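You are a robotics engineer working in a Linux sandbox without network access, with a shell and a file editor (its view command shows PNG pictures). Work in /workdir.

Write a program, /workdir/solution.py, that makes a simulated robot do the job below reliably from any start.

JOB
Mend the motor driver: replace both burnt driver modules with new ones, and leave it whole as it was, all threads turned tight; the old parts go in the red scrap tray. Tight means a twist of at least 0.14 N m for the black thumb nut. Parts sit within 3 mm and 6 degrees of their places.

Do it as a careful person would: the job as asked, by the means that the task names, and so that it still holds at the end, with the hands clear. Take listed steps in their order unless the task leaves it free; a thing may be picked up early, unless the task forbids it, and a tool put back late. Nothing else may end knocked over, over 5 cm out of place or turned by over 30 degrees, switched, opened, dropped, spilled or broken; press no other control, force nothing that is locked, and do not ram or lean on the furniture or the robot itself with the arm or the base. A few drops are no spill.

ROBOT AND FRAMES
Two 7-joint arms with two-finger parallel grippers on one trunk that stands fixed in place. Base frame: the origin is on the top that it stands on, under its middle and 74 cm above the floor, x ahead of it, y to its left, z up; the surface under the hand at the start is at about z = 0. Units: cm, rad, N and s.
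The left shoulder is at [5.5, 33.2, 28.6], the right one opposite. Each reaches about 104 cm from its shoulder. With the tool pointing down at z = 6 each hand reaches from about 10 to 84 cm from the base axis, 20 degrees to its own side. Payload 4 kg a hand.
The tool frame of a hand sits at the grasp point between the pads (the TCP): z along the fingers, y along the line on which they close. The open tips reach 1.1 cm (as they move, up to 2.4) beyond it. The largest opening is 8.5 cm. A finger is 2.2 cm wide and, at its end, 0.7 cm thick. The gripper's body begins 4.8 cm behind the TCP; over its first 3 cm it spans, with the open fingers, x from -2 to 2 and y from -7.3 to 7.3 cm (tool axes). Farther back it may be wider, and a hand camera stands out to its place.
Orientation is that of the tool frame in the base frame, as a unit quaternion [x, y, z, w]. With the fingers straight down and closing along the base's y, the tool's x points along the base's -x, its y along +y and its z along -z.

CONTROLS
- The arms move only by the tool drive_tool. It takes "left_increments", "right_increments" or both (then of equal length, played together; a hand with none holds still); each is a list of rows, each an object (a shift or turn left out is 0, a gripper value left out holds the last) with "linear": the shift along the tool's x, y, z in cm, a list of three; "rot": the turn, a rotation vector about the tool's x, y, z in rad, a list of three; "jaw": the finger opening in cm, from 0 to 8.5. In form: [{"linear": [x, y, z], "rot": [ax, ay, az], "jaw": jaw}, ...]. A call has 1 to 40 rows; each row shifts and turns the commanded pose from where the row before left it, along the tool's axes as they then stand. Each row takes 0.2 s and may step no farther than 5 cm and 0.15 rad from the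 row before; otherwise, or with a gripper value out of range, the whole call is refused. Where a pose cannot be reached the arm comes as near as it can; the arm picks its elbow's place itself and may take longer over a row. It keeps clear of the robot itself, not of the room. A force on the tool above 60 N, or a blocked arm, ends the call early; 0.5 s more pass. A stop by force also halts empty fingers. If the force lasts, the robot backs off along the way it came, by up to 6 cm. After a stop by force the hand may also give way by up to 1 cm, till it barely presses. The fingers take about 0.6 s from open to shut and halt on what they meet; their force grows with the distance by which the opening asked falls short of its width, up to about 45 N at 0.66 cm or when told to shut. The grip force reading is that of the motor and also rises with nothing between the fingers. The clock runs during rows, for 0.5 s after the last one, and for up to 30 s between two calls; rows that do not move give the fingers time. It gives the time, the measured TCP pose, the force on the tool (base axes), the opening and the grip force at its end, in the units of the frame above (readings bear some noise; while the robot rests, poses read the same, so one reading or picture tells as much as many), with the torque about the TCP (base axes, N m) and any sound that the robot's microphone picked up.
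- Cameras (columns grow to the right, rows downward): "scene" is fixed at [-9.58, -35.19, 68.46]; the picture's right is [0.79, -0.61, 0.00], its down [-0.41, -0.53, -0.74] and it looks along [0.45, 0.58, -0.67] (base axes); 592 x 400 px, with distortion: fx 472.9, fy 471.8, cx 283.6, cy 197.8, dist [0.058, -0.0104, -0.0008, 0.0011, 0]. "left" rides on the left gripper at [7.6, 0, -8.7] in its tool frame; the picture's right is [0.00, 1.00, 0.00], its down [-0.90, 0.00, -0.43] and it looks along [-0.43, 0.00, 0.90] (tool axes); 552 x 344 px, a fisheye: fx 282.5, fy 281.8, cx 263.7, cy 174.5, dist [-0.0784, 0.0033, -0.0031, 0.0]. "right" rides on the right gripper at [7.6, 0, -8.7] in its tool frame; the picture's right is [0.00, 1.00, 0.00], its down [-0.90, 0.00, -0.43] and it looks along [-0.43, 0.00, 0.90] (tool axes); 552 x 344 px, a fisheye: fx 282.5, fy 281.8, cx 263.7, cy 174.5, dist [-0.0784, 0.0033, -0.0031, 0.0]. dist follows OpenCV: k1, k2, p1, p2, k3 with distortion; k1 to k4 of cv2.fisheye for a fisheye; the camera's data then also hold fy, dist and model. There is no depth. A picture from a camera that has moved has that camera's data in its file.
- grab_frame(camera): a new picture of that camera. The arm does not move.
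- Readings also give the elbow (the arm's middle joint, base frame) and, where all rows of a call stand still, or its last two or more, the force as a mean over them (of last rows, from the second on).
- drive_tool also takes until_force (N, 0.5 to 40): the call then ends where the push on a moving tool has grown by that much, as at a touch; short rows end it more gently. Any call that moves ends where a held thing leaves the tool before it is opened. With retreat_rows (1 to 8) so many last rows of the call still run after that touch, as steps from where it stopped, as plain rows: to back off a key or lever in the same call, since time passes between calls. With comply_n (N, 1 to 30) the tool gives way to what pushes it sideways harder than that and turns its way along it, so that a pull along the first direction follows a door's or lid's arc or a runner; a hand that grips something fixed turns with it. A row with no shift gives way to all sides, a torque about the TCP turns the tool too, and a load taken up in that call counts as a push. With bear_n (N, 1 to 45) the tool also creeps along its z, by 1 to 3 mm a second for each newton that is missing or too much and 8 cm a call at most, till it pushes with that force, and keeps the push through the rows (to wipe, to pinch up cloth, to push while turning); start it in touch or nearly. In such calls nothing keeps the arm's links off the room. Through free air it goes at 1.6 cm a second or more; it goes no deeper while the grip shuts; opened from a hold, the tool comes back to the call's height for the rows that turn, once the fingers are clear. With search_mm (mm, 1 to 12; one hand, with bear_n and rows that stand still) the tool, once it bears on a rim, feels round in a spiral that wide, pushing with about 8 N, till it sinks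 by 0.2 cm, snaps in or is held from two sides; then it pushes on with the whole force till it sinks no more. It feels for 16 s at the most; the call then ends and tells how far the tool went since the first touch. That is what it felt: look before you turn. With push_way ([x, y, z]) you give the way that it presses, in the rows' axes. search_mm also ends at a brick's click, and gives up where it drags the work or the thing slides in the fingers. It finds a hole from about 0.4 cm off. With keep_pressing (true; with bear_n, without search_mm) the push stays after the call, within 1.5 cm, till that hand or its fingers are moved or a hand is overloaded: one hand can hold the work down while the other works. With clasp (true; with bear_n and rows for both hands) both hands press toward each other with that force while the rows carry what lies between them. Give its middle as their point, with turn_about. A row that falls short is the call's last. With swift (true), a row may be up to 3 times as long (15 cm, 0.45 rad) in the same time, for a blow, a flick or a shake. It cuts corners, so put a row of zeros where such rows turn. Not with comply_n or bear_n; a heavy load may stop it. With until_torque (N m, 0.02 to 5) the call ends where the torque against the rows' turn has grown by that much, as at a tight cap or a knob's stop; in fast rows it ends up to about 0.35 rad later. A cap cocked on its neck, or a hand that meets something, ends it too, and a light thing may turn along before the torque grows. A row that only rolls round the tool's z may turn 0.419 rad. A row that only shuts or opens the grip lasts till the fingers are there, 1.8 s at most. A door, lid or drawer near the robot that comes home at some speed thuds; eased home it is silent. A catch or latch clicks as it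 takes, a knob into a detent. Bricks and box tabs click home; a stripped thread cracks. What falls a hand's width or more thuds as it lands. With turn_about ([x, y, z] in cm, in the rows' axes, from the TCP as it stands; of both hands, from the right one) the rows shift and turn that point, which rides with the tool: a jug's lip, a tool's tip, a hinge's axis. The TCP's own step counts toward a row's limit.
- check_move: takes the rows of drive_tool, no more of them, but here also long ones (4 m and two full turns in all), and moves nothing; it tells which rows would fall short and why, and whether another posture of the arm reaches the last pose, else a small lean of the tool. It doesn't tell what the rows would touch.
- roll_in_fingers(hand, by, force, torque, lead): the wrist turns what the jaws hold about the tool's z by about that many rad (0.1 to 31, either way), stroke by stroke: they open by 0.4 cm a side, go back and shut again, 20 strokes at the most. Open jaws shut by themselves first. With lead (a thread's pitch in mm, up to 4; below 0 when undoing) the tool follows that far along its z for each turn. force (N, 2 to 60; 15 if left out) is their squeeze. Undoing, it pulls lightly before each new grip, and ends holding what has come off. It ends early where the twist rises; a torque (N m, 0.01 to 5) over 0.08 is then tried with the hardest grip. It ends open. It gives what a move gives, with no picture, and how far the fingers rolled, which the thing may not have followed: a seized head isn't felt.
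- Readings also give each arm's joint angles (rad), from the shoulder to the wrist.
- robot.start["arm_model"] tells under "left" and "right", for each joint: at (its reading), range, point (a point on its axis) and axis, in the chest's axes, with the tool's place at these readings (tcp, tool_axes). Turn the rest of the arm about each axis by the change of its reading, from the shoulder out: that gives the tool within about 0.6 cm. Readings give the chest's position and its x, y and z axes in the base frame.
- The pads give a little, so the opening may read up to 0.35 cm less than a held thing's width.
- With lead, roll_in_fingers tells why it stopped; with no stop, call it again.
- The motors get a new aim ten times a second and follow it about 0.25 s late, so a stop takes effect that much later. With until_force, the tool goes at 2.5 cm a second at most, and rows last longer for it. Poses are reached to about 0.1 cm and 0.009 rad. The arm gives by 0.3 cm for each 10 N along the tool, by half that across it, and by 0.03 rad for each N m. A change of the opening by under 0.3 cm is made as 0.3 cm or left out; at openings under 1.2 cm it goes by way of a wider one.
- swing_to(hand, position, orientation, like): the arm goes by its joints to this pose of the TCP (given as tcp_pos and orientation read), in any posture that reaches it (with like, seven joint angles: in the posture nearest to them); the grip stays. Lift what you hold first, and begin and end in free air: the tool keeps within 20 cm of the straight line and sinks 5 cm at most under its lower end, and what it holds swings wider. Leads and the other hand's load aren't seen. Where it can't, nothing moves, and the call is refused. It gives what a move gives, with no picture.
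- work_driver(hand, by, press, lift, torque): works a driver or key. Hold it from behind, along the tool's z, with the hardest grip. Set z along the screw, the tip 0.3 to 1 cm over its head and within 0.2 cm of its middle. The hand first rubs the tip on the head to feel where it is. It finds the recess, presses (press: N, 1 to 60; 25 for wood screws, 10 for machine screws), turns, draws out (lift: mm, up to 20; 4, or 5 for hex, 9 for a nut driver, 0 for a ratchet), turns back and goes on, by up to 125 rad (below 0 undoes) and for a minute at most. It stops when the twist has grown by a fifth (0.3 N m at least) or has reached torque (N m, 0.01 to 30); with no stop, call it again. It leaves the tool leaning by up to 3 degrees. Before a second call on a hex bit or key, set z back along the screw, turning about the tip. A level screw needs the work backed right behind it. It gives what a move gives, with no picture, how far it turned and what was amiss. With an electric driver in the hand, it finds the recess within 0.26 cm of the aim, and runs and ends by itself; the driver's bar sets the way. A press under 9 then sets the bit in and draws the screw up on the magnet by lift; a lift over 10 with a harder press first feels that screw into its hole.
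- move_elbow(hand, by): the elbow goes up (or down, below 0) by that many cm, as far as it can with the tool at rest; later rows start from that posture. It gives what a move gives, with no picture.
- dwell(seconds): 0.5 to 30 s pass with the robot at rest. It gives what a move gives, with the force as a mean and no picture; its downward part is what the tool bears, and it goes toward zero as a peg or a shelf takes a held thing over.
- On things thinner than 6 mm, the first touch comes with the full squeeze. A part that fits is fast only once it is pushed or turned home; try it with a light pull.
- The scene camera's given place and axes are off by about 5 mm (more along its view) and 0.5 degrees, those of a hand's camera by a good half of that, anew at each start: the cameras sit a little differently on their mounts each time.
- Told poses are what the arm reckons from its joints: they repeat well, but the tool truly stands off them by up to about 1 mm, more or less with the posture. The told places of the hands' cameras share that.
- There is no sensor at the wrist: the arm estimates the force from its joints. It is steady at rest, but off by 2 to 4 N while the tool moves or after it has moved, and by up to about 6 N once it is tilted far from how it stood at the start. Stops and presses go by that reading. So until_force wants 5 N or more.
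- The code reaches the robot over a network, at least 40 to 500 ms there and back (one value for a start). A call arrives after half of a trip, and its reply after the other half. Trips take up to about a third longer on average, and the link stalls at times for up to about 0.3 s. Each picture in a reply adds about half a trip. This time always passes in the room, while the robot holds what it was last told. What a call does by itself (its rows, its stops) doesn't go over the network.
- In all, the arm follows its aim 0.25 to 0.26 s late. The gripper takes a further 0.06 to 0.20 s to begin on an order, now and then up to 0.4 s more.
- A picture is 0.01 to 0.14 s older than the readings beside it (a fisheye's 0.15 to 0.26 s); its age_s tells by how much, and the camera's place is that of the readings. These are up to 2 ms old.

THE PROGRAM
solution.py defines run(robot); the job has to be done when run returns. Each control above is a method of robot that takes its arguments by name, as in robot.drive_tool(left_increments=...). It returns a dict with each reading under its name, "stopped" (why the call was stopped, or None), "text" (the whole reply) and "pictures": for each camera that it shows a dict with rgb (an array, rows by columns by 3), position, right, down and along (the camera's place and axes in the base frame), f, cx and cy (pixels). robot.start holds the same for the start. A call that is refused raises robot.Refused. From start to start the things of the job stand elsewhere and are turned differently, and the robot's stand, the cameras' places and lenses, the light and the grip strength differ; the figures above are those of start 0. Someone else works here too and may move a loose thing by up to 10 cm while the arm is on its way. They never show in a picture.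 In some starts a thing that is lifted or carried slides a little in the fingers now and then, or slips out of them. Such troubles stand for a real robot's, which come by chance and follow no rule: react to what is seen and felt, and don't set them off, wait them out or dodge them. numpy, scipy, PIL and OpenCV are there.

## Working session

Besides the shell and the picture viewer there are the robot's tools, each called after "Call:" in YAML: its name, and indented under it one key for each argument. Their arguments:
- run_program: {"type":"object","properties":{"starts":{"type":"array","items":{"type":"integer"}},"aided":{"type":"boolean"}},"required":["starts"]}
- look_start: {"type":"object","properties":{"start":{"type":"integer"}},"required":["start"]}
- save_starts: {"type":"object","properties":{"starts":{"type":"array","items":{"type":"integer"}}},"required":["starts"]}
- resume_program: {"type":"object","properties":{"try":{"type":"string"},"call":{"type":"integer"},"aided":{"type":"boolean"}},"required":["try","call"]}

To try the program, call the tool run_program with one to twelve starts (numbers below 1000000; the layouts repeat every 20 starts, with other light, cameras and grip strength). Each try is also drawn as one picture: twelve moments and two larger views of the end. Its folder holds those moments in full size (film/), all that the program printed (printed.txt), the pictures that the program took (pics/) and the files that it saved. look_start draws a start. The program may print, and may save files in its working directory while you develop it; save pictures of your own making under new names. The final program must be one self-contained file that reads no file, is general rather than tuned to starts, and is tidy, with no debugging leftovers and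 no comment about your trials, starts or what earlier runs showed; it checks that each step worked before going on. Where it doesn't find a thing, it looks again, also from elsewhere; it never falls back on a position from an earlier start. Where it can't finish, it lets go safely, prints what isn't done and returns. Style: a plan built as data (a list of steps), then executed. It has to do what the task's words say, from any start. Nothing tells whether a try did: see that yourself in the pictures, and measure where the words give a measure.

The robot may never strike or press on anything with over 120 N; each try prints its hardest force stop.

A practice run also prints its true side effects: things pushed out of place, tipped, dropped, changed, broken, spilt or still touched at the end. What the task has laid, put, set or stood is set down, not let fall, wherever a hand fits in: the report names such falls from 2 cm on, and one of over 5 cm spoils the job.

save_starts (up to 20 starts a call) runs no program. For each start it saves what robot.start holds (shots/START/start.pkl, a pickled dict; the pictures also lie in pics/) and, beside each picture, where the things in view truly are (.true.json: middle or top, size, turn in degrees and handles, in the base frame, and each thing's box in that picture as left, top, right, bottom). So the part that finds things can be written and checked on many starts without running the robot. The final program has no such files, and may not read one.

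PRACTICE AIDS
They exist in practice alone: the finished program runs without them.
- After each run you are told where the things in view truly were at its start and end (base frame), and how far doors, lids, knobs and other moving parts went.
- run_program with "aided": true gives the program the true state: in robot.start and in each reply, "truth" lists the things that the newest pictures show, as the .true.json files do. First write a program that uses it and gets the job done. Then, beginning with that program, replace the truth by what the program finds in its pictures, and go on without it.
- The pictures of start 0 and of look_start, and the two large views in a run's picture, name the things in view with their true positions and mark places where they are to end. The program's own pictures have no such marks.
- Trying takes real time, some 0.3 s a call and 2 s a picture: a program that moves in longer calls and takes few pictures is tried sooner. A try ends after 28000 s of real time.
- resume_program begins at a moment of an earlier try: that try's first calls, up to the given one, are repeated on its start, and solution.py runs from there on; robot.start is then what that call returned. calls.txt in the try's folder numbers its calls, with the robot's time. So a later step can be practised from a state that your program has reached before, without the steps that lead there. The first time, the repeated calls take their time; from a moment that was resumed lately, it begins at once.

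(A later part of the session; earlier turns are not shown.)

Call:
run_program:
  starts: [0,17,9,3]
  aided: true

```text
start 0: the program ran to its end; ended at 775 s after 299 calls; force stops 0; side effects: driver new3 is still touched; picture: runs/025_start0/film.png
truly, at the start (base frame, cm): heat sink middle [33.5, 17.0, 4.5], turned -90.0 degrees; fan block middle [33.5, 17.0, 6.0], turned -90.0 degrees; yellow fan guard middle [33.5, 17.0, 7.1], turned -90.0 degrees; red driver module middle [28.7, -0.7, 1.8], turned 178.0 degrees; red driver module middle [25.3, -12.8, 0.8], turned 86.0 degrees; black thumb nut middle [33.5, 24.8, 8.2], turned -90.0 degrees; black thumb nut middle [33.5, 9.2, 8.2], turned -90.0 degrees; red scrap tray top [37.0, -1.5, 1.4], turned -90.0 degrees; red scrap tray middle [37.0, -1.5, 2.1], turned -90.0 degrees; driver leaflet middle [59.4, 12.9, 13.3], turned -90.0 degrees; repair fixture board middle [33.5, 19.0, 1.0], turned -90.0 degrees; driver chassis middle [33.5, 17.0, 4.6], turned -90.0 degrees; yellow cloth middle [32.7, -25.8, 2.3], its own corners [[42.0, -24.8, 0.1], [38.1, -31.1, 0.1], [27.2, -29.9, 0.1], [29.7, -16.2, 1.0]], 22% lying open
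truly, at the end (base frame, cm): heat sink middle [42.8, 19.1, 4.0], turned -90.0 degrees; fan block middle [42.8, 19.1, 2.5], turned -89.0 degrees; yellow fan guard middle [42.7, 19.0, 1.5], turned -89.0 degrees; red driver module middle [33.6, 21.4, 2.8], turned -90.0 degrees; red driver module middle [33.6, 18.4, 2.8], turned -89.0 degrees; red driver module middle [33.6, 15.5, 2.8], turned -90.0 degrees; red driver module middle [24.3, 9.8, 7.2], turned 1.0 degrees; black thumb nut middle [36.4, 31.8, 1.9], turned -180.0 degrees; black thumb nut middle [40.5, 32.0, 1.9], turned -180.0 degrees; burnt driver module middle [36.9, 0.3, 2.2], turned 89.0 degrees; burnt driver module middle [37.0, -3.5, 2.2], turned 90.0 degrees; red scrap tray top [37.0, -1.5, 1.4], turned -90.0 degrees; driver chassis middle [33.6, 16.9, 4.6], turned -90.0 degrees; repair fixture board middle [33.5, 19.0, 1.0], turned -90.0 degrees; red scrap tray middle [37.0, -1.5, 2.1], turned -90.0 degrees; servo box middle [23.5, -51.0, 1.7], turned -87.0 degrees
truly, parts that move: brown carton left top flap turns from 90 (shut) to 0 (open) degrees: 0 at the start, 0 to 0 on the way, 0 at the end; brown carton front top flap turns from 90 (shut) to 0 (open) degrees: 0 at the start, 0 to 0 on the way, 0 at the end; brown carton left wall turns from 90 (shut) to 0 (open) degrees: 2 at the start, 2 to 2 on the way, 2 at the end
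FAILED 12 fit the second new module Refused('it found no way there; nothing moved')

start 17: the program ran to its end; ended at 886 s after 366 calls; force stops 0; side effects: driver base was pushed out of place; driver fans is still touched; picture: runs/025_start17/film.png
truly, at the start (base frame, cm): heat sink middle [33.5, 17.0, 4.5], turned -90.0 degrees; fan block middle [33.5, 17.0, 6.0], turned -90.0 degrees; yellow fan guard middle [33.5, 17.0, 7.1], turned -90.0 degrees; red driver module middle [20.2, 7.5, 0.8], turned 90.0 degrees; red driver module middle [20.4, -2.9, 0.8], turned -101.0 degrees; black thumb nut middle [33.5, 24.8, 8.2], turned -90.0 degrees; black thumb nut middle [33.5, 9.2, 8.2], turned -90.0 degrees; red scrap tray top [37.0, -1.5, 1.4], turned -90.0 degrees; red scrap tray middle [37.0, -1.5, 2.1], turned -90.0 degrees; driver chassis middle [33.5, 17.0, 4.6], turned -90.0 degrees; repair fixture board middle [33.5, 19.0, 1.0], turned -90.0 degrees; yellow cloth middle [32.7, -25.8, 2.3], its own corners [[42.0, -24.8, 0.1], [38.1, -31.1, 0.1], [27.2, -29.9, 0.1], [29.7, -16.2, 1.0]], 22% lying open; driver leaflet middle [61.9, 20.5, 13.3], turned -93.0 degrees
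truly, at the end (base frame, cm): heat sink middle [32.4, 17.0, 5.7], turned -90.0 degrees; fan block middle [34.4, 16.8, 8.1], turned -90.0 degrees; yellow fan guard middle [42.9, 18.9, 1.5], turned -90.0 degrees; black thumb nut middle [40.6, 32.0, 1.9], turned -180.0 degrees; burnt driver module middle [37.2, 0.4, 2.2], turned 90.0 degrees; burnt driver module middle [37.0, -3.4, 2.2], turned 90.0 degrees; red scrap tray top [37.0, -1.5, 1.4], turned -90.0 degrees; driver chassis middle [32.5, 16.9, 5.7], turned -90.0 degrees; repair fixture board middle [33.5, 19.0, 1.0], turned -90.0 degrees; servo box middle [23.5, -51.0, 1.7], turned -87.0 degrees; red scrap tray middle [37.0, -1.5, 2.1], turned -90.0 degrees; screen box middle [29.5, -68.0, 1.5], turned -87.0 degrees; brown carton left top flap middle [19.5, -67.0, 0.8], turned to 0.0 degrees (shut 90.0, open 0.0); driver leaflet middle [61.9, 20.5, 13.3], turned -93.0 degrees; logger box middle [7.5, -51.0, 2.0], turned -87.0 degrees; yellow cloth middle [32.7, -25.8, 2.3], its own corners [[42.0, -24.8, 0.1], [38.1, -31.1, 0.1], [27.2, -29.9, 0.1], [29.7, -16.2, 1.0]], 22% lying open
truly, parts that move: brown carton left top flap turns from 90 (shut) to 0 (open) degrees: 0 at the start, 0 to 0 on the way, 0 at the end; brown carton front top flap turns from 90 (shut) to 0 (open) degrees: 0 at the start, 0 to 0 on the way, 0 at the end; brown carton left wall turns from 90 (shut) to 0 (open) degrees: 2 at the start, 2 to 2 on the way, 2 at the end
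FAILED 14 put on the fan block Trouble('the fan block does not go onto the studs')

start 9: the program ran to its end; ended at 633 s after 283 calls; force stops 0; side effects: none; picture: runs/025_start9/film.png
truly, at the start (base frame, cm): heat sink middle [28.5, 2.0, 4.5], turned -90.0 degrees; fan block middle [28.5, 2.0, 6.0], turned -90.0 degrees; yellow fan guard middle [28.5, 2.0, 7.1], turned -90.0 degrees; red driver module middle [13.3, -15.0, 0.8], turned -76.0 degrees; red driver module middle [14.6, -22.2, 0.8], turned -39.0 degrees; black thumb nut middle [28.5, 9.8, 8.2], turned -90.0 degrees; black thumb nut middle [28.5, -5.8, 8.2], turned -90.0 degrees; red scrap tray top [32.0, -16.5, 1.4], turned -90.0 degrees; driver leaflet middle [54.7, -1.8, 13.3], turned -89.0 degrees; driver chassis middle [28.5, 2.0, 4.6], turned -90.0 degrees; repair fixture board middle [28.5, 4.0, 1.0], turned -90.0 degrees; red scrap tray middle [32.0, -16.5, 2.1], turned -90.0 degrees; yellow cloth middle [27.7, -40.8, 2.3], its own corners [[37.1, -39.8, 0.1], [33.1, -46.1, 0.1], [22.2, -44.9, 0.1], [24.7, -31.2, 1.0]], 22% lying open
truly, at the end (base frame, cm): heat sink middle [37.7, 4.0, 4.0], turned -90.0 degrees; fan block middle [37.7, 4.0, 2.5], turned -90.0 degrees; yellow fan guard middle [37.7, 3.9, 1.5], turned -90.0 degrees; red driver module middle [28.6, 6.4, 2.8], turned -90.0 degrees; red driver module middle [28.5, 3.4, 2.8], turned -90.0 degrees; red driver module middle [28.5, 0.5, 2.8], turned -90.0 degrees; red driver module middle [14.8, -21.8, 0.9], turned -39.0 degrees; black thumb nut middle [31.5, 16.9, 1.9], turned -180.0 degrees; black thumb nut middle [35.5, 16.9, 1.9], turned 180.0 degrees; burnt driver module middle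 [31.9, -14.5, 2.2], turned 89.0 degrees; burnt driver module middle [31.9, -18.5, 2.2], turned -90.0 degrees; red scrap tray top [32.0, -16.5, 1.4], turned -90.0 degrees; yellow cloth middle [27.7, -40.8, 2.3], its own corners [[37.1, -39.8, 0.1], [33.1, -46.1, 0.1], [22.2, -44.9, 0.1], [24.7, -31.2, 1.0]], 22% lying open; red scrap tray middle [32.0, -16.5, 2.1], turned -90.0 degrees; servo box middle [18.5, -66.0, 1.7], turned -87.0 degrees; driver chassis middle [28.5, 1.9, 4.6], turned -90.0 degrees
FAILED 12 fit the second new module Refused('it found no way there; nothing moved')

start 3: the program ran to its end; ended at 746 s after 302 calls; force stops 0; side effects: driver sink is still touched; picture: runs/025_start3/film.png
truly, at the start (base frame, cm): heat sink middle [28.5, 17.0, 4.5], turned -90.0 degrees; fan block middle [28.5, 17.0, 6.0], turned -90.0 degrees; yellow fan guard middle [28.5, 17.0, 7.1], turned -90.0 degrees; red driver module middle [19.2, 3.2, 1.8], turned -79.0 degrees; red driver module middle [19.0, -12.3, 0.8], turned -140.0 degrees; black thumb nut middle [28.5, 24.8, 8.2], turned -90.0 degrees; black thumb nut middle [28.5, 9.2, 8.2], turned -90.0 degrees; red scrap tray top [30.6, 1.8, 1.4], turned 180.0 degrees; red scrap tray middle [30.6, 1.8, 2.1], turned 180.0 degrees; driver leaflet middle [54.5, 18.5, 13.3], turned -86.0 degrees; yellow cloth middle [27.7, -25.8, 2.3], its own corners [[37.0, -24.8, 0.1], [33.1, -31.1, 0.1], [22.2, -29.9, 0.1], [24.7, -16.2, 1.0]], 22% lying open; driver chassis middle [28.5, 17.0, 4.6], turned -90.0 degrees; repair fixture board middle [28.5, 19.0, 1.0], turned -90.0 degrees
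truly, at the end (base frame, cm): heat sink middle [28.5, 16.9, 5.0], turned -90.0 degrees; fan block middle [37.8, 19.1, 2.5], turned -90.0 degrees; yellow fan guard middle [37.9, 19.0, 1.5], turned -90.0 degrees; black thumb nut middle [31.6, 32.1, 1.9], turned -180.0 degrees; black thumb nut middle [35.5, 32.1, 1.9], turned -180.0 degrees; burnt driver module middle [32.7, 1.9, 2.2], turned -180.0 degrees; burnt driver module middle [28.7, 1.9, 2.2], turned 0.0 degrees; red scrap tray top [30.6, 1.8, 1.4], turned 180.0 degrees; driver chassis middle [28.5, 16.9, 4.6], turned -90.0 degrees; repair fixture board middle [28.5, 19.0, 1.0], turned -90.0 degrees; red scrap tray middle [30.6, 1.8, 2.1], turned 180.0 degrees; servo box middle [18.5, -51.0, 1.7], turned -87.0 degrees; driver leaflet middle [54.5, 18.5, 13.3], turned -86.0 degrees; screen box middle [24.5, -68.0, 1.5], turned -87.0 degrees; carton leaflet middle [49.4, -65.0, 13.3], turned -90.0 degrees; brown carton left top flap middle [14.5, -67.0, 0.8], turned to 0.0 degrees (shut 90.0, open 0.0)
truly, parts that move: brown carton left top flap turns from 90 (shut) to 0 (open) degrees: 0 at the start, 0 to 0 on the way, 0 at the end
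FAILED 13 put on the heat sink Trouble('the heat sink does not go onto the studs')
```

```bash
cd /workdir; for s in 0 9 3 17; do echo "#### $s"; grep -v '^   [0-9]' runs/025_start$s/log.txt | grep -v '^  File\|^    \|^Trace\|^$' | cut -c1-150 | tr '\n' ';' | sed 's/==/\n==/g'; echo; done; for s in 0 9; do grep -B6 -A12 FAILED runs/025_start$s/log.txt | cut -c1-170; done
```

```text
#### 0

== 0 find the driver (after call 0);
== 1 clear the way (after call 0);
== 2 measure the driver (after call 11);mount [-0.034 -0.179  0.193  0.003  0.003 -0.003] [33.482 16.97   7.5  ] 0.020913599872133225 0.8355555555555556;
== 3 take off the right nut (after call 21);guard [33.479 16.997  7.5  ] 0.08729760852600373 0.981651376146789;nut [40.421 31.958  1.9  ] 0.06721951004704049;
== 4 take off the left nut (after call 47);guard [33.45  16.912  7.5  ] -0.02379594321875919 0.9404761904761905;nut [36.398 31.793  1.9  ] 0.06868768901475583;
== 5 take off the fan guard (after call 72);guard [33.471 16.903  7.5  ] 0.5986609661627318 0.9922480620155039;
== 6 take off the fan block (after call 92);
== 7 take off the heat sink (after call 111);
== 8 find the burnt modules (after call 130);pads [194.044  20.032 181.748  19.757];
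== 9 scrap the first burnt module (after call 133);tray [36.969 -1.556  2.9  ] 0.0 11.200000000000001 9.200000000000001;site [33.445 16.921  0.   ] 0.4692037052356108 0.05872283815676291;
== 10 fit the first new module (after call 176);site [33.493 17.018  0.   ] 0.966609107323155 0.06717653127865235;module [28.682 -0.74   2.089] 177.92899643665314 0.0 1.0085031389478722 0.06518834611677896;again [28.653 -0.732  2.08 ] 178.3774927406478 0.06786563048579072;in hand [0.   0.   1.75] [-0.738 -0.     2.641] 5.658445424694023 1.5515237570143225;depth [ 0.172 -0.208  0.26 ];pressed [33.57 18.51  5.95];site [33.586 16.912  0.   ] 0.17223698896201298 0.07728888489381727;
== 11 scrap the second burnt module (after call 211);tray [36.989 -1.494  2.9  ] 0.0 11.3 9.200000000000001;site [33.608 16.891  0.   ] 0.19745648087421921 0.08689666864556983;
== 12 fit the second new module (after call 254);site [33.594 16.905  0.   ] 0.6553251962106695 0.07950378132078514;module [ 25.278 -12.851   0.429] 86.4314902441494 179.99999999981998 -0.12058537495407973 0.05308698617513058;turn 179.99999999981998 (0, 0) [-0.05  0.    1.9 ];again [ 25.302 -12.866   0.55 ] 86.63648419598637 0.09608917928556666;module [24.309  9.727  1.451] 0.8509132922268429 179.99999999981998 0.9010888832834582 0.03804052836019047;turn 179.99999999981998 (-42, 60) [0.35 0.   2.45];again [24.332  9.886  1.55 ] 0.881850506416058 0.2169092288931153;FAILED Traceback (most recent call last):;Refused: it found no way there; nothing moved;
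#### 9

== 0 find the driver (after call 0);
== 1 clear the way (after call 0);
== 2 measure the driver (after call 19);mount [-0.155 -0.019  0.129 -0.006  0.002 -0.003] [28.507  1.982  7.5  ] 0.04921806087413071 0.8;
== 3 take off the right nut (after call 28);guard [28.504  1.944  7.5  ] 0.030588519932940664 0.9537815126050421;nut [35.463 16.947  1.9  ] 0.07124217924777798;
== 4 take off the left nut (after call 53);guard [28.472  1.889  7.5  ] -0.07391676788916197 0.9386503067484663;nut [31.456 16.881  1.9  ] 0.0724432618143659;
== 5 take off the fan guard (after call 78);guard [28.44   1.889  7.5  ] 0.4105178144751218 0.9961240310077519;
== 6 take off the fan block (after call 98);
== 7 take off the heat sink (after call 117);
== 8 find the burnt modules (after call 136);pads [171.187  14.787 158.953  16.478];
== 9 scrap the first burnt module (after call 139);tray [ 31.92  -16.536   2.9  ] 0.0 11.3 9.3;site [28.468  1.942  0.   ] 0.4672365693642645 0.13895340114417418;
== 10 fit the first new module (after call 180);site [28.517  1.977  0.   ] 0.9263040744825963 0.08192881359726666;module [ 13.32  -15.037   1.077] -75.77250207477374 0.0 -0.0034977404151050884 0.07832525070532143;again [ 13.332 -15.037   1.08 ] -75.99885439609446 0.08757169473969055;in hand [0.   0.   1.75] [-0.968  0.     3.068] 0.7805378224343187 1.561379405674986;depth [0.147 0.003 0.4  ];pressed [28.7   3.39  5.95];site [28.613  1.962  0.   ] 0.36729273694413844 0.07522026084885756;
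== 11 scrap the second burnt module (after call 215);tray [ 31.95  -16.515   2.9  ] 0.0 11.3 9.200000000000001;site [28.623  1.934  0.   ] 0.2886823090844383 0.0792367808798695;
== 12 fit the second new module (after call 256);site [28.574  1.898  0.   ] 0.22688265605963254 0.08698878743342649;module [ 14.64  -22.237   1.111] -38.905389623178884 0.0 0.03079442403133892 0.12223333701616856;again [ 14.609 -22.244   1.08 ] -39.243085112016146 0.12932938109889255;module [ 14.728 -21.766   0.761] -33.53908576078665 41.999999999958014 -0.24225303943412324 0.2699390732737894;turn -41.999999999958014 (0, np.float64(-41.999999999958014)) [0.1  0.   1.95];FAILED Traceback (most recent call last):;Refused: it found no way there; nothing moved;
#### 3

== 0 find the driver (after call 0);
== 1 clear the way (after call 0);
== 2 measure the driver (after call 9);mount [-0.024 -0.093  0.289 -0.008 -0.    -0.002] [28.462 17.02   7.5  ] -0.16891627738517326 0.8133333333333334;
== 3 take off the right nut (after call 19);guard [28.485 17.04   7.5  ] -0.13749854223885397 0.9411764705882353;nut [35.507 32.053  1.9  ] 0.07170201084823008;
== 4 take off the left nut (after call 44);guard [28.475 17.043  7.5  ] 0.02657049022222892 0.9386503067484663;nut [31.495 32.095  1.9  ] 0.08426429817090131;
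== 5 take off the fan guard (after call 69);guard [28.474 17.032  7.5  ] -0.01369847799206157 0.9922480620155039;
== 6 take off the fan block (after call 89);
== 7 take off the heat sink (after call 108);
== 8 find the burnt modules (after call 127);pads [220.154  28.999 213.023  30.578];
== 9 scrap the first burnt module (after call 130);tray [30.511  1.913  2.9  ] -89.99999999990999 11.299998474121095 9.299998474121095;site [28.513 17.049  0.   ] 0.041709654180165055 0.06423613891102459;
== 10 fit the first new module (after call 174);site [28.58 17.1   0.  ] 0.6269907327778853 0.07081384377052587;module [19.176  3.275  2.141] -79.4060539136897 0.0 1.0605925232238704 0.07435468384830006;again [19.15  3.25  2.08] -79.14261483255638 0.09867382415036609;in hand [0.   0.   1.75] [-0.224 -0.     2.271] 6.123795967846141 0.9321455741216272;depth [-0.043  0.02   0.75 ];pressed [28.82 18.52  5.97];site [28.581 17.105  0.   ] 0.13901959607570213 0.07697393293297032;
== 11 scrap the second burnt module (after call 209);tray [30.549  1.923  2.9  ] -89.99999999990999 11.3 9.3;site [28.584 17.104  0.   ] 0.10994356133576261 0.07503703522108406;
== 12 fit the second new module (after call 253);site [28.61  17.054  0.   ] 0.3955979166924022 0.08395186519048886;module [ 18.947 -12.233   1.055] -139.88059940042945 0.0 -0.02458104567736119 0.072676647455905;again [ 18.94  -12.236   1.08 ] -139.83361795148625 0.07638818087054883;in hand [0.   0.   1.75] [-0.696  0.     2.528] 2.9420202969284985 1.555221696656496;depth [-0.211 -0.154  0.42 ];pressed [29.09 12.54  6.29];site [28.44  16.923  0.   ] -0.4894073789335844 0.12525968883892388;
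== 13 put on the heat sink (after call 289);plate down 0.44999999999999996;FAILED Traceback (most recent call last):;<run_path>.Trouble: the heat sink does not go onto the studs;
#### 17

== 0 find the driver (after call 0);
== 1 clear the way (after call 0);
== 2 measure the driver (after call 13);mount [-0.086 -0.048 -0.608 -0.005 -0.004 -0.002] [33.6   17.023  7.5  ] -0.04784732492257636 0.8488888888888889;
== 3 take off the right nut (after call 23);guard [33.612 17.     7.5  ] -0.03686448594566615 0.9327731092436975;nut [40.712 32.012  1.9  ] 0.07131925534086933;
== 4 take off the left nut (after call 49);guard [33.595 17.024  7.5  ] -0.11692730701348654 0.9404761904761905;nut [36.671 32.121  1.9  ] 0.08087235770733517;
== 5 take off the fan guard (after call 74);guard [33.723 16.911  7.5  ] -0.07668906726716636 0.9922480620155039;
== 6 take off the fan block (after call 94);
== 7 take off the heat sink (after call 113);
== 8 find the burnt modules (after call 132);pads [208.772  26.825 204.812  28.601];
== 9 scrap the first burnt module (after call 135);tray [37.145 -1.505  2.9  ] 0.0 11.3 9.3;site [33.698 16.991  0.   ] -0.041482873902694554 0.07848578595358355;
== 10 fit the first new module (after call 178);site [33.718 17.059  0.   ] 0.41908541166359986 0.0920004741100954;module [20.063  7.509  0.94 ] 90.01407254589479 41.99999999995799 -0.06380948129367903 0.11104803068965513;turn -41.999999999958 (0, np.float64(-41.999999999958)) [0.1  0.   1.95];again [20.026  7.482  1.003] 89.3372297959892 0.15732757832776464;module [24.551 10.11   2.218] 0.2004809461058301 0.0 1.1376293479695634 0.09505315185490655;again [24.489 10.085  2.08 ] 0.07989903631227667 0.09148560815026408;in hand [0.   0.   1.75] [-0.895  0.     2.739] 6.948988391010346 0.6952993713459756;depth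 [-0.027  0.051  0.41 ];pressed [33.89 18.52  5.99];site [33.712 17.128  0.   ] 0.07076702760648569 0.09004609950853615;
== 11 scrap the second burnt module (after call 237);tray [37.084 -1.474  2.9  ] 0.0 11.3 9.3;site [33.742 17.088  0.   ] 0.14038911835121276 0.08255647015698743;
== 12 fit the second new module (after call 279);site [33.739 16.953  0.   ] 0.4135225944636104 0.09664315433879173;module [20.179 -2.9    0.818] -102.61699831839353 41.999999999958 -0.1855578939060316 0.255684908643504;turn -41.999999999958 (0, np.float64(-41.999999999958)) [0.1  0.   1.95];again [20.193 -2.892  1.003] -101.56097257968183 0.2949350515219489;module [24.627 10.152  2.21 ] 179.94677929849246 0.0 1.130207658228329 0.08889714223240679;again [24.581 10.168  2.08 ] -179.8133535257184 0.0916439674454905;in hand [0.   0.   1.75] [-0.52 -0.    2.48] 4.410149860616039 1.2688481383487282;depth [-0.182 -0.073  0.41 ];pressed [34.12 12.35  6.19];site [33.646 16.935  0.   ] -0.06708123418055133 0.1139640560624443;
== 13 put on the heat sink (after call 337);plate down 0.24999999999999978;
== 14 put on the fan block (after call 353);plate down 2.8899999999999997;FAILED Traceback (most recent call last):;<run_path>.Trouble: the fan block does not go onto the studs;
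again [24.332  9.886  1.55 ] 0.881850506416058 0.2169092288931153
   294 l drive 1 rows {'jaw': 3.0}  -> [24.38, 5.36, 6.93] F [-0.2, -2.8, 2.5] w 2.95 q7 0.49 el [11. -0. 54.] t 769.0   
   295 l drive 1 rows   -> [24.36, 7.05, 5.22] F [-0.5, -2.4, 3.3] w 2.95 q7 0.49 el [11. -1. 53.] t 770.1   
   296 l drive 5 rows  {'until_force': 12} -> [24.38, 8.5, 3.56] F [-0.5, -2.9, 3.5] w 2.95 q7 0.49 el [11. -1. 53.] t 772.0   
   297 l drive 1 rows {'jaw': 1.1}  -> [24.39, 8.47, 3.59] F [-0.4, -3.0, 3.7] w 2.09 q7 0.49 el [11. -1. 53.] t 773.4   
   298 l drive 2 rows   -> [24.36, 8.54, 8.97] F [0.0, -1.9, 0.9] w 2.09 q7 0.51 el [10.  2. 56.] t 774.7   
FAILED Traceback (most recent call last):
  File "solution.py", line 1094, in run
    action(job, *arguments)
    ~~~~~~^^^^^^^^^^^^^^^^^
  File "solution.py", line 920, in fit_new
    held = self.fetch_module()
  File "solution.py", line 908, in fetch_module
    near = self.turn_module(module)
  File "solution.py", line 893, in turn_module
    arm.travel(Pose(flat(end.place) + Z * 9, end.axes))
    ~~~~~~~~~~^^^^^^^^^^^^^^^^^^^^^^^^^^^^^^^^^^^^^^^^^
  File "solution.py", line 543, in travel
    self.reply = self.robot.swing_to(hand=self.hand, position=pose.place.tolist(), like=joints.tolist(),
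   279 l swing   -> [14.6, -22.22, 11.64] F [-0.8, 0.3, 1.8] w 8.48 q7 -1.13 el [ 4.  3. 58.] t 625.8   
   280 picture left
   281 l swing   -> [15.01, -21.75, 11.62] F [-0.9, 2.4, 2.9] w 8.48 q7 -0.01 el [ 4.  3. 58.] t 630.4   
   282 picture left
module [ 14.728 -21.766   0.761] -33.53908576078665 41.999999999958014 -0.24225303943412324 0.2699390732737894
turn -41.999999999958014 (0, np.float64(-41.999999999958014)) [0.1  0.   1.95]
FAILED Traceback (most recent call last):
  File "solution.py", line 1094, in run
    action(job, *arguments)
    ~~~~~~^^^^^^^^^^^^^^^^^
  File "solution.py", line 920, in fit_new
    held = self.fetch_module()
  File "solution.py", line 908, in fetch_module
    near = self.turn_module(module)
  File "solution.py", line 887, in turn_module
    held = self.take_module(module, tool @ about(Y, leans[0]), place, width)
  File "solution.py", line 855, in take_module
    arm.travel(Pose(grip([0, 0, -4.5]) * [1, 1, 0] + Z * CRUISE, tool))
    ~~~~~~~~~~^^^^^^^^^^^^^^^^^^^^^^^^^^^^^^^^^^^^^^^^^^^^^^^^^^^^^^^^^
```

```bash
cd /workdir; for s in 3 17; do sed -n '/^== 13/,$p' runs/025_start$s/log.txt | grep -v '^  File\|^    \|^Trace\|^$' | cut -c1-200; done
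```

```text
== 13 put on the heat sink (after call 289)
   290 l swing   -> [30.76, 18.87, 11.59] F [-0.4, 0.6, -0.9] w 5.59 q7 0.08 el [12. 18. 67.] t 724.7   
   291 picture left
   292 l swing   -> [37.75, 19.03, 11.56] F [-0.2, 0.4, -1.6] w 5.59 q7 1.64 el [17. 18. 66.] t 730.9   
   293 picture left
   294 l drive 1 rows {'jaw': 5.6}  -> [37.75, 19.03, 11.57] F [-0.2, 0.5, -1.6] w 5.59 q7 1.64 el [17. 18. 66.] t 732.5   
   295 l drive 2 rows   -> [37.78, 19.06, 7.66] F [0.2, -1.0, -1.8] w 5.59 q7 1.73 el [20. 17. 65.] t 733.9   
   296 l drive 5 rows  {'until_force': 12} -> [37.76, 19.03, 5.46] F [1.8, -0.3, -2.1] w 5.59 q7 1.77 el [22. 16. 64.] t 735.6   
   297 l drive 1 rows {'jaw': 3.4000000000000004}  -> [37.75, 19.03, 5.48] F [2.0, 0.2, -2.1] w 4.39 q7 1.77 el [22. 16. 64.] t 737.0   
   298 l drive 2 rows   -> [37.74, 19.07, 11.38] F [0.1, 1.4, -3.0] w 4.39 q7 1.64 el [18. 18. 66.] t 738.1   
   299 l drive 4 rows   -> [28.37, 16.95, 11.28] F [0.0, 0.2, -4.0] w 4.39 q7 1.42 el [11. 20. 68.] t 739.7   
   300 picture left
   301 l drive 18 rows  {'until_force': 8} -> [28.45, 16.9, 6.45] F [-2.2, 0.7, -3.6] w 4.39 q7 1.61 el [16. 17. 66.] t 744.8   stopped in row 18 (left hand): the force on the tool changed by as much 
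plate down 0.44999999999999996
   302 picture left
FAILED Traceback (most recent call last):
<run_path>.Trouble: the heat sink does not go onto the studs
== 13 put on the heat sink (after call 337)
   338 l swing   -> [35.96, 18.91, 11.54] F [0.2, 0.9, 1.3] w 5.59 q7 0.10 el [16. 18. 66.] t 834.3   
   339 picture left
   340 l swing   -> [42.98, 18.93, 11.59] F [0.2, 0.1, 1.9] w 5.59 q7 1.68 el [21. 17. 65.] t 840.8   
   341 picture left
   342 l drive 1 rows {'jaw': 5.6}  -> [42.98, 18.93, 11.6] F [0.2, 0.0, 2.0] w 5.59 q7 1.68 el [21. 17. 65.] t 842.6   
   343 l drive 2 rows   -> [43.03, 18.94, 7.69] F [-1.2, 0.5, 2.4] w 5.59 q7 1.74 el [23. 16. 63.] t 843.9   
   344 l drive 5 rows  {'until_force': 12} -> [43.03, 18.91, 5.45] F [0.1, -1.0, 1.8] w 5.59 q7 1.79 el [25. 15. 62.] t 845.8   
   345 l drive 1 rows {'jaw': 3.4000000000000004}  -> [43.03, 18.88, 5.49] F [-0.2, -1.1, 4.2] w 4.4 q7 1.79 el [25. 15. 62.] t 847.3   
   346 l drive 2 rows   -> [42.99, 18.9, 11.29] F [1.1, -0.9, -0.5] w 4.4 q7 1.69 el [21. 17. 64.] t 848.5   
   347 l drive 4 rows   -> [33.63, 16.91, 11.31] F [1.0, 0.8, -0.2] w 4.4 q7 1.53 el [14. 18. 67.] t 850.0   
   348 picture left
   349 l drive 18 rows  {'until_force': 8} -> [33.68, 16.94, 6.25] F [1.1, -1.0, 0.3] w 4.4 q7 1.68 el [19. 16. 65.] t 855.6   stopped in row 18 (left hand): the force on the tool changed by as much a
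plate down 0.24999999999999978
   350 picture left
   351 l drive 1 rows {'jaw': 5.6}  -> [33.68, 16.91, 6.27] F [0.7, -0.8, 2.2] w 5.64 q7 1.67 el [19. 16. 65.] t 857.5   
   352 l drive 2 rows   -> [33.67, 16.97, 11.59] F [0.1, -0.4, 1.4] w 5.64 q7 1.51 el [14. 19. 67.] t 858.8   
   353 picture left
== 14 put on the fan block (after call 353)
   354 l swing   -> [35.96, 18.96, 11.61] F [-0.3, -1.8, 1.3] w 5.64 q7 0.09 el [16. 18. 67.] t 864.8   
   355 picture left
   356 l swing   -> [43.06, 18.9, 11.61] F [1.0, 0.5, 1.0] w 5.64 q7 1.68 el [21. 17. 65.] t 871.1   
   357 picture left
   358 l drive 1 rows {'jaw': 5.6}  -> [43.05, 18.9, 11.62] F [1.0, 0.3, 0.7] w 5.64 q7 1.68 el [21. 17. 65.] t 872.9   
   359 l drive 2 rows   -> [43.0, 18.8, 6.6] F [1.5, 0.4, 1.9] w 5.64 q7 1.77 el [24. 16. 62.] t 874.9   
   360 l drive 5 rows  {'until_force': 12} -> [42.95, 18.87, 4.37] F [2.0, -0.6, 2.9] w 5.64 q7 1.80 el [26. 15. 61.] t 876.7   
   361 l drive 1 rows {'jaw': 3.4000000000000004}  -> [42.97, 18.86, 4.4] F [1.5, -0.1, 5.3] w 4.4 q7 1.80 el [26. 15. 61.] t 878.3   
   362 l drive 3 rows   -> [43.11, 18.89, 11.23] F [1.1, -0.5, 2.0] w 4.4 q7 1.69 el [21. 17. 64.] t 880.5   
   363 l drive 4 rows   -> [33.99, 16.92, 11.41] F [6.3, -0.6, 3.9] w 4.4 q7 1.53 el [14. 18. 67.] t 882.1   
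   364 picture left
   365 l drive 12 rows  {'until_force': 8} -> [34.38, 16.81, 10.69] F [5.6, -0.5, 2.6] w 4.4 q7 1.55 el [15. 18. 67.] t 884.9   stopped in row 6 (left hand): the force on the tool changed by as much a
plate down 2.8899999999999997
   366 picture left
FAILED Traceback (most recent call last):
<run_path>.Trouble: the fan block does not go onto the studs
```

```bash
cd /workdir && ls && wc -l src/*.py dev/tail.py && cat src/a_head.py src/b_view.py src/f_arm.py
```

```text
build.py
dev
pics
runs
shots
solution.py
src
start0
tmp
   82 src/a_head.py
   69 src/b_view.py
  104 src/c_edges.py
  121 src/d_solids.py
  171 src/f_arm.py
  503 src/g_job.py
   51 dev/tail.py
 1101 total
"""Mend the motor driver: open it, swap the burnt modules, close it and tighten its nuts.

Lengths are in cm, forces in N. A pose is a pair (place, axes) in the base frame.
"""
import time

import cv2
import numpy as np
from scipy.optimize import least_squares
from scipy.spatial.transform import Rotation

X, Y, Z = np.eye(3)


class Trouble(Exception):
    """A step did not work and cannot be put right."""


# ---------------------------------------------------------------- geometry

def unit(v):
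    return np.asarray(v, float) / (np.linalg.norm(v) + 1e-12)


def turn(vector):
    return Rotation.from_rotvec(vector).as_matrix()


def about(axis, degrees):
    return turn(unit(axis) * np.radians(degrees))


def down(yaw):
    """Tool axes with the fingers down; the hand camera stands out opposite to `yaw`."""
    return about(Z, yaw) @ np.diag([-1.0, 1.0, -1.0])


def heading(v):
    return np.degrees(np.arctan2(v[1], v[0]))


def wrap(degrees, period=360):
    return (degrees + period / 2) % period - period / 2


def angle(a, b):
    return np.degrees(np.arctan2(np.linalg.norm(np.cross(a, b)), np.dot(a, b)))


def flat(v):
    return np.array([v[0], v[1], 0.0])


def swing_twist(start, end):
    """Split the turn between two tool frames into a tilt of z and a roll about it."""
    tilt = unit(np.cross(start[:, 2], end[:, 2])) * np.radians(angle(start[:, 2], end[:, 2]))
    rest = (turn(tilt) @ start).T @ end
    return tilt, np.arctan2(rest[1, 0], rest[0, 0])


class Pose:
    """A frame: its origin and its axes (as columns)."""

    def __init__(self, place, axes=np.eye(3)):
        self.place, self.axes = np.array(place, float), axes

    def __call__(self, points):
        return np.asarray(points, float) @ self.axes.T + self.place

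    def __matmul__(self, other):
        return Pose(self(other.place), self.axes @ other.axes)

    def inverse(self):
        return Pose(-self.place @ self.axes, self.axes.T)

    def nudged(self, step):
        """Shifted by step[:3] and turned by step[3:] about its own origin, in base axes."""
        return Pose(self.place + step[:3], turn(step[3:]) @ self.axes)

    @property
    def yaw(self):
        return heading(self.axes[:, 0])


# ---------------------------------------------------------------- pictures

class View:
    """A picture and where it was taken; `mount` corrects the told place of the camera."""

    def __init__(self, picture, mount=np.zeros(6)):
        self.picture = picture
        self.rgb = picture['rgb'].astype(np.float32)
        self.focal = np.array([picture['f'], picture.get('fy', picture['f'])])
        self.middle = np.array([picture['cx'], picture['cy']])
        self.told = Pose(picture['position'], np.array([picture[k] for k in ('right', 'down', 'along')]).T)
        self.remount(mount)

    def remount(self, mount):
        self.camera = self.told @ Pose(mount[:3], turn(mount[3:]))

    def bend(self, off_axis):
        """Distance from the picture's middle, in focal lengths, of a ray at this angle."""
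        k = self.picture['dist']
        if len(k) == 4:
            return off_axis * np.polyval([*k[::-1], 1], off_axis ** 2)
        r = np.tan(np.minimum(off_axis, 1.0))
        return r * np.polyval([k[1], k[0], 1], r ** 2)

    def project(self, points):
        local = self.camera.inverse()(points)
        r = np.linalg.norm(local[..., :2], axis=-1, keepdims=True) + 1e-9
        return self.middle + self.focal * local[..., :2] / r * self.bend(np.arctan2(r, local[..., 2:]))

    def on_level(self, pixel, z):
        """The point at height z that a pixel shows."""
        offset = (np.asarray(pixel) - self.middle) / self.focal
        angles = np.linspace(0, 1.4, 400)
        off_axis = np.interp(np.linalg.norm(offset), self.bend(angles), angles)
        ray = self.camera.axes @ np.r_[unit(offset) * np.sin(off_axis), np.cos(off_axis)]
        return self.camera.place + ray * (z - self.camera.place[2]) / min(ray[2], -1e-3)

    def sample(self, image, pixels):
        pixels = pixels.astype(np.float32)
        return cv2.remap(image, pixels[..., 0], pixels[..., 1], cv2.INTER_LINEAR)

    def patches(self, mask, z, gap=0.0, cell=0.1):
        """The mask's patches as they would lie at height z: (pose, length, width, area) of each."""
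        corner = self.camera.place[:2] - 30 + unit(self.camera.axes[:2, 2]) * (0 if len(self.picture['dist']) == 4 else 45)
        xs, ys = np.meshgrid(*(np.arange(c - 15, c + 75, cell) for c in corner))
        plan = self.sample(mask.astype(np.uint8), self.project(np.dstack([xs, ys, np.full_like(xs, z)])))
        plan = cv2.morphologyEx(plan, cv2.MORPH_CLOSE, disc(gap / cell))
        found = []
        for outline in cv2.findContours(plan, cv2.RETR_EXTERNAL, cv2.CHAIN_APPROX_SIMPLE)[0]:
            middle, (a, b), degrees = cv2.minAreaRect(outline)
            pose = Pose([*(corner - 15 + np.array(middle) * cell), z], about(Z, wrap(degrees + 90 * (a > b), 180)))
            found.append((pose, max(a, b) * cell, min(a, b) * cell, cv2.contourArea(outline) * cell ** 2))
        return found


def disc(width):
    size = int(width) // 2 * 2 + 1
    return cv2.getStructuringElement(cv2.MORPH_ELLIPSE, (size, size))


def ramp(value, low, high):
    return np.clip((value - low) / (high - low), 0, 1)


def yellow(view):
    r, g, b = cv2.split(view.rgb)
    return (r > 70) & (b < 0.55 * g) & (g > 0.55 * r) & (g < 0.95 * r)


# ---------------------------------------------------------------- arms

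TIP = 2.3          # how far the nearly shut fingertips reach beyond the TCP
FINGER_HALF = 1.1


class Chain:
    """An arm's joints, to choose postures that keep the elbow near the robot."""

    def __init__(self, start, hand):
        model = start['arm_model'][hand]
        chest = Pose(start['chest position'], np.array(start['chest axes']).T)
        self.side = 1 if hand == 'left' else -1
        self.at, self.range, self.points = np.array(model['at']), np.array(model['range']), chest(model['point'])
        self.axes = np.array([unit(chest.axes @ axis) for axis in model['axis']])
        self.tool = chest @ Pose(model['tcp'], np.array(model['tool_axes']).T)

    def forward(self, joints):
        """The tool's pose, and a point and the axis of each joint."""
        frame, points, axes = Pose([0, 0, 0]), [], []
        for point, axis, turned in zip(self.points, self.axes, turn(self.axes * (joints - self.at)[:, None])):
            points.append(frame(point))
            axes.append(frame.axes @ axis)
            frame = frame @ Pose(point - turned @ point, turned)
        return frame @ self.tool, np.array(points), np.array(axes)

    def swivel(self, joints):
        """How far the elbow leans outward from straight above the line from shoulder to wrist."""
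        points = self.forward(joints)[1]
        line, elbow = unit(points[5] - points[1]), points[3] - points[1]
        up = unit(Z - line * line[2])
        return np.arctan2(self.side * elbow @ np.cross(up, line), elbow @ up)

    def solve(self, joints, goal, swivel=None):
        joints = np.array(joints, float)
        for _ in range(60):
            tool, points, axes = self.forward(joints)
            slopes = np.vstack([np.cross(axes, tool.place - points).T / 40, axes.T])
            error = np.r_[(goal.place - tool.place) / 40, Rotation.from_matrix(goal.axes @ tool.axes.T).as_rotvec()]
            if swivel is not None:
                now = self.swivel(joints)
                row = [(self.swivel(joints + 1e-4 * way) - now) / 1e-4 for way in np.eye(7)[:4]]
                slopes, error = np.vstack([slopes, row + [0, 0, 0]]), np.r_[error, swivel - now]
            if np.abs(error).max() < 1e-3:
                return joints
            step = slopes.T @ np.linalg.solve(slopes @ slopes.T + 1e-4 * np.eye(len(error)), error)
            joints += step * min(1, 0.3 / np.abs(step).max())
        return None

    def posture(self, goal, swivel):
        """Joint angles for a tool pose with the elbow up, or None."""
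        wrist = goal([0, 0, -31]) - self.points[1]
        lean = -np.sign(swivel) * 0.6
        joints = np.array([lean - self.side * np.arctan2(wrist[1], wrist[0]), 0.5, lean, 1.9, 0, 0.8, 0])
        joints[6] = self.side * swing_twist(self.forward(joints)[0].axes, goal.axes)[1]
        joints = self.solve(joints, goal, np.radians(swivel))
        if joints is None:
            return None
        joints[6] = wrap(joints[6], 2 * np.pi)
        return joints if ((joints > self.range[:, 0] + 0.03) & (joints < self.range[:, 1] - 0.03)).all() else None

    def route(self, start, end):
        """Postures between two others, so close together that the tool keeps to a straight line."""
        first, last = self.forward(start)[0], self.forward(end)[0]
        for count in range(1, 9):
            way = [start]
            for part in np.arange(1, count) / count:
                joints = start + (end - start) * part
                axes = self.forward(joints)[0].axes
                pointing = unit(first.axes[:, 2] * (1 - part) + last.axes[:, 2] * part)
                goal = Pose(first.place * (1 - part) + last.place * part, turn(np.cross(axes[:, 2], pointing)) @ axes)
                solved = self.solve(joints, goal)
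                way.append(joints if solved is None else solved)
            way.append(end)
            places = [self.forward(joints)[0].place for joints in way]
            bulges = [self.forward((a + b) / 2)[0].place - (p + q) / 2
                      for a, b, p, q in zip(way, way[1:], places, places[1:])]
            if np.linalg.norm(bulges, axis=1).max() < 0.7:
                break
        return way[1:-1]


def roll_rows(radians):
    count = int(np.ceil(abs(radians) / 0.41))
    return [{'rot': [0, 0, radians / count]}] * count


class Arm:
    """One arm with its gripper and camera. `aim` is the pose last commanded, `tool` the one measured."""

    def __init__(self, robot, hand):
        self.robot, self.hand = robot, hand
        self.chain = Chain(robot.start, hand)
        self.mount = np.zeros(6)
        self.reply = robot.start
        self.aim = self.tool

    def reading(self, name):
        return np.array(self.reply[f'{self.hand}_{name}'], float)

    @property
    def tool(self):
        return Pose(self.reading('tcp_pos'), Rotation.from_quat(self.reading('orientation')).as_matrix())

    @property
    def width(self):
        return float(self.reading('grip_width'))

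    def look(self):
        time.sleep(0.3)
        return View(self.robot.grab_frame(camera=self.hand)['pictures'][self.hand], self.mount)

    def drive(self, rows, **options):
        """Play rows; gives the reason if they were stopped."""
        for first in range(0, len(rows), 40):
            self.reply = self.robot.drive_tool(**{f'{self.hand}_increments': rows[first:first + 40]}, **options)
            if self.reply['stopped']:
                break
        for row in rows:
            self.aim = self.aim @ Pose(row.get('linear', [0, 0, 0]), turn(row.get('rot', [0, 0, 0])))
        if self.reply['stopped'] or 'bear_n' in options:
            self.aim = self.tool
        return self.reply['stopped']

    def glide(self, goal, step=3.0, **options):
        """Go to a pose in a straight line; gives the reason if it was stopped."""
        tilt, twist = swing_twist(self.aim.axes, goal.axes)
        shift = goal.place - self.aim.place
        count = int(np.ceil(max(1, np.linalg.norm(shift) / step, (np.linalg.norm(tilt) + abs(twist)) / 0.14)))
        frames = [turn(tilt * k / count) @ self.aim.axes @ turn(Z * twist * k / count) for k in range(count + 1)]
        return self.drive([{'linear': (shift @ a / count).tolist(), 'rot': Rotation.from_matrix(a.T @ b).as_rotvec().tolist()}
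                           for a, b in zip(frames, frames[1:])], **options)

    def shift(self, by, step=3.0, **options):
        return self.glide(Pose(self.aim.place + by, self.aim.axes), step, **options)

    def rise(self, z, step=3.0):
        if self.aim.place[2] < z:
            self.shift(Z * (z - self.aim.place[2]), step)

    def jaw(self, opening):
        self.drive([{'jaw': float(opening)}])

    def roll(self, **options):
        self.reply = self.robot.roll_in_fingers(hand=self.hand, **options)
        self.aim = self.tool
        return self.reply['stopped'] or ''

    def strain(self, goal, swivel=-20):
        """How far the wrist is rolled from its middle at a pose; infinite where it is out of reach."""
        joints = self.chain.posture(goal, swivel)
        return np.inf if joints is None else abs(joints[6])

    def travel(self, goal, swivel=-20, wrist=None):
        """Go through free air to a pose, with the elbow at that swivel. `wrist` sets the last joint instead of the roll."""
        postures = (self.chain.posture(goal, swivel + change) for change in (0, -12, 12, -24, 24))
        end = next((joints for joints in postures if joints is not None), None)
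        if end is None:
            raise Trouble(f'the {self.hand} hand cannot reach {np.round(goal.place)}')
        if wrist is not None:
            goal = goal @ Pose([0, 0, 0], turn(Z * self.chain.side * (wrist - end[6])))
            end[6] = wrist
        stops = [(self.chain.forward(joints)[0], joints) for joints in self.chain.route(self.reading('joint angles'), end)]
        for pose, joints in stops + [(goal, end)]:
            self.reply = self.robot.swing_to(hand=self.hand, position=pose.place.tolist(), like=joints.tolist(),
                                             orientation=Rotation.from_matrix(pose.axes).as_quat().tolist())
            self.aim = self.tool if self.reply['stopped'] else pose
        if np.linalg.norm(self.tool.place - goal.place) > 1:
            raise Trouble(f'the {self.hand} hand was stopped on its way to {np.round(goal.place)}')
```

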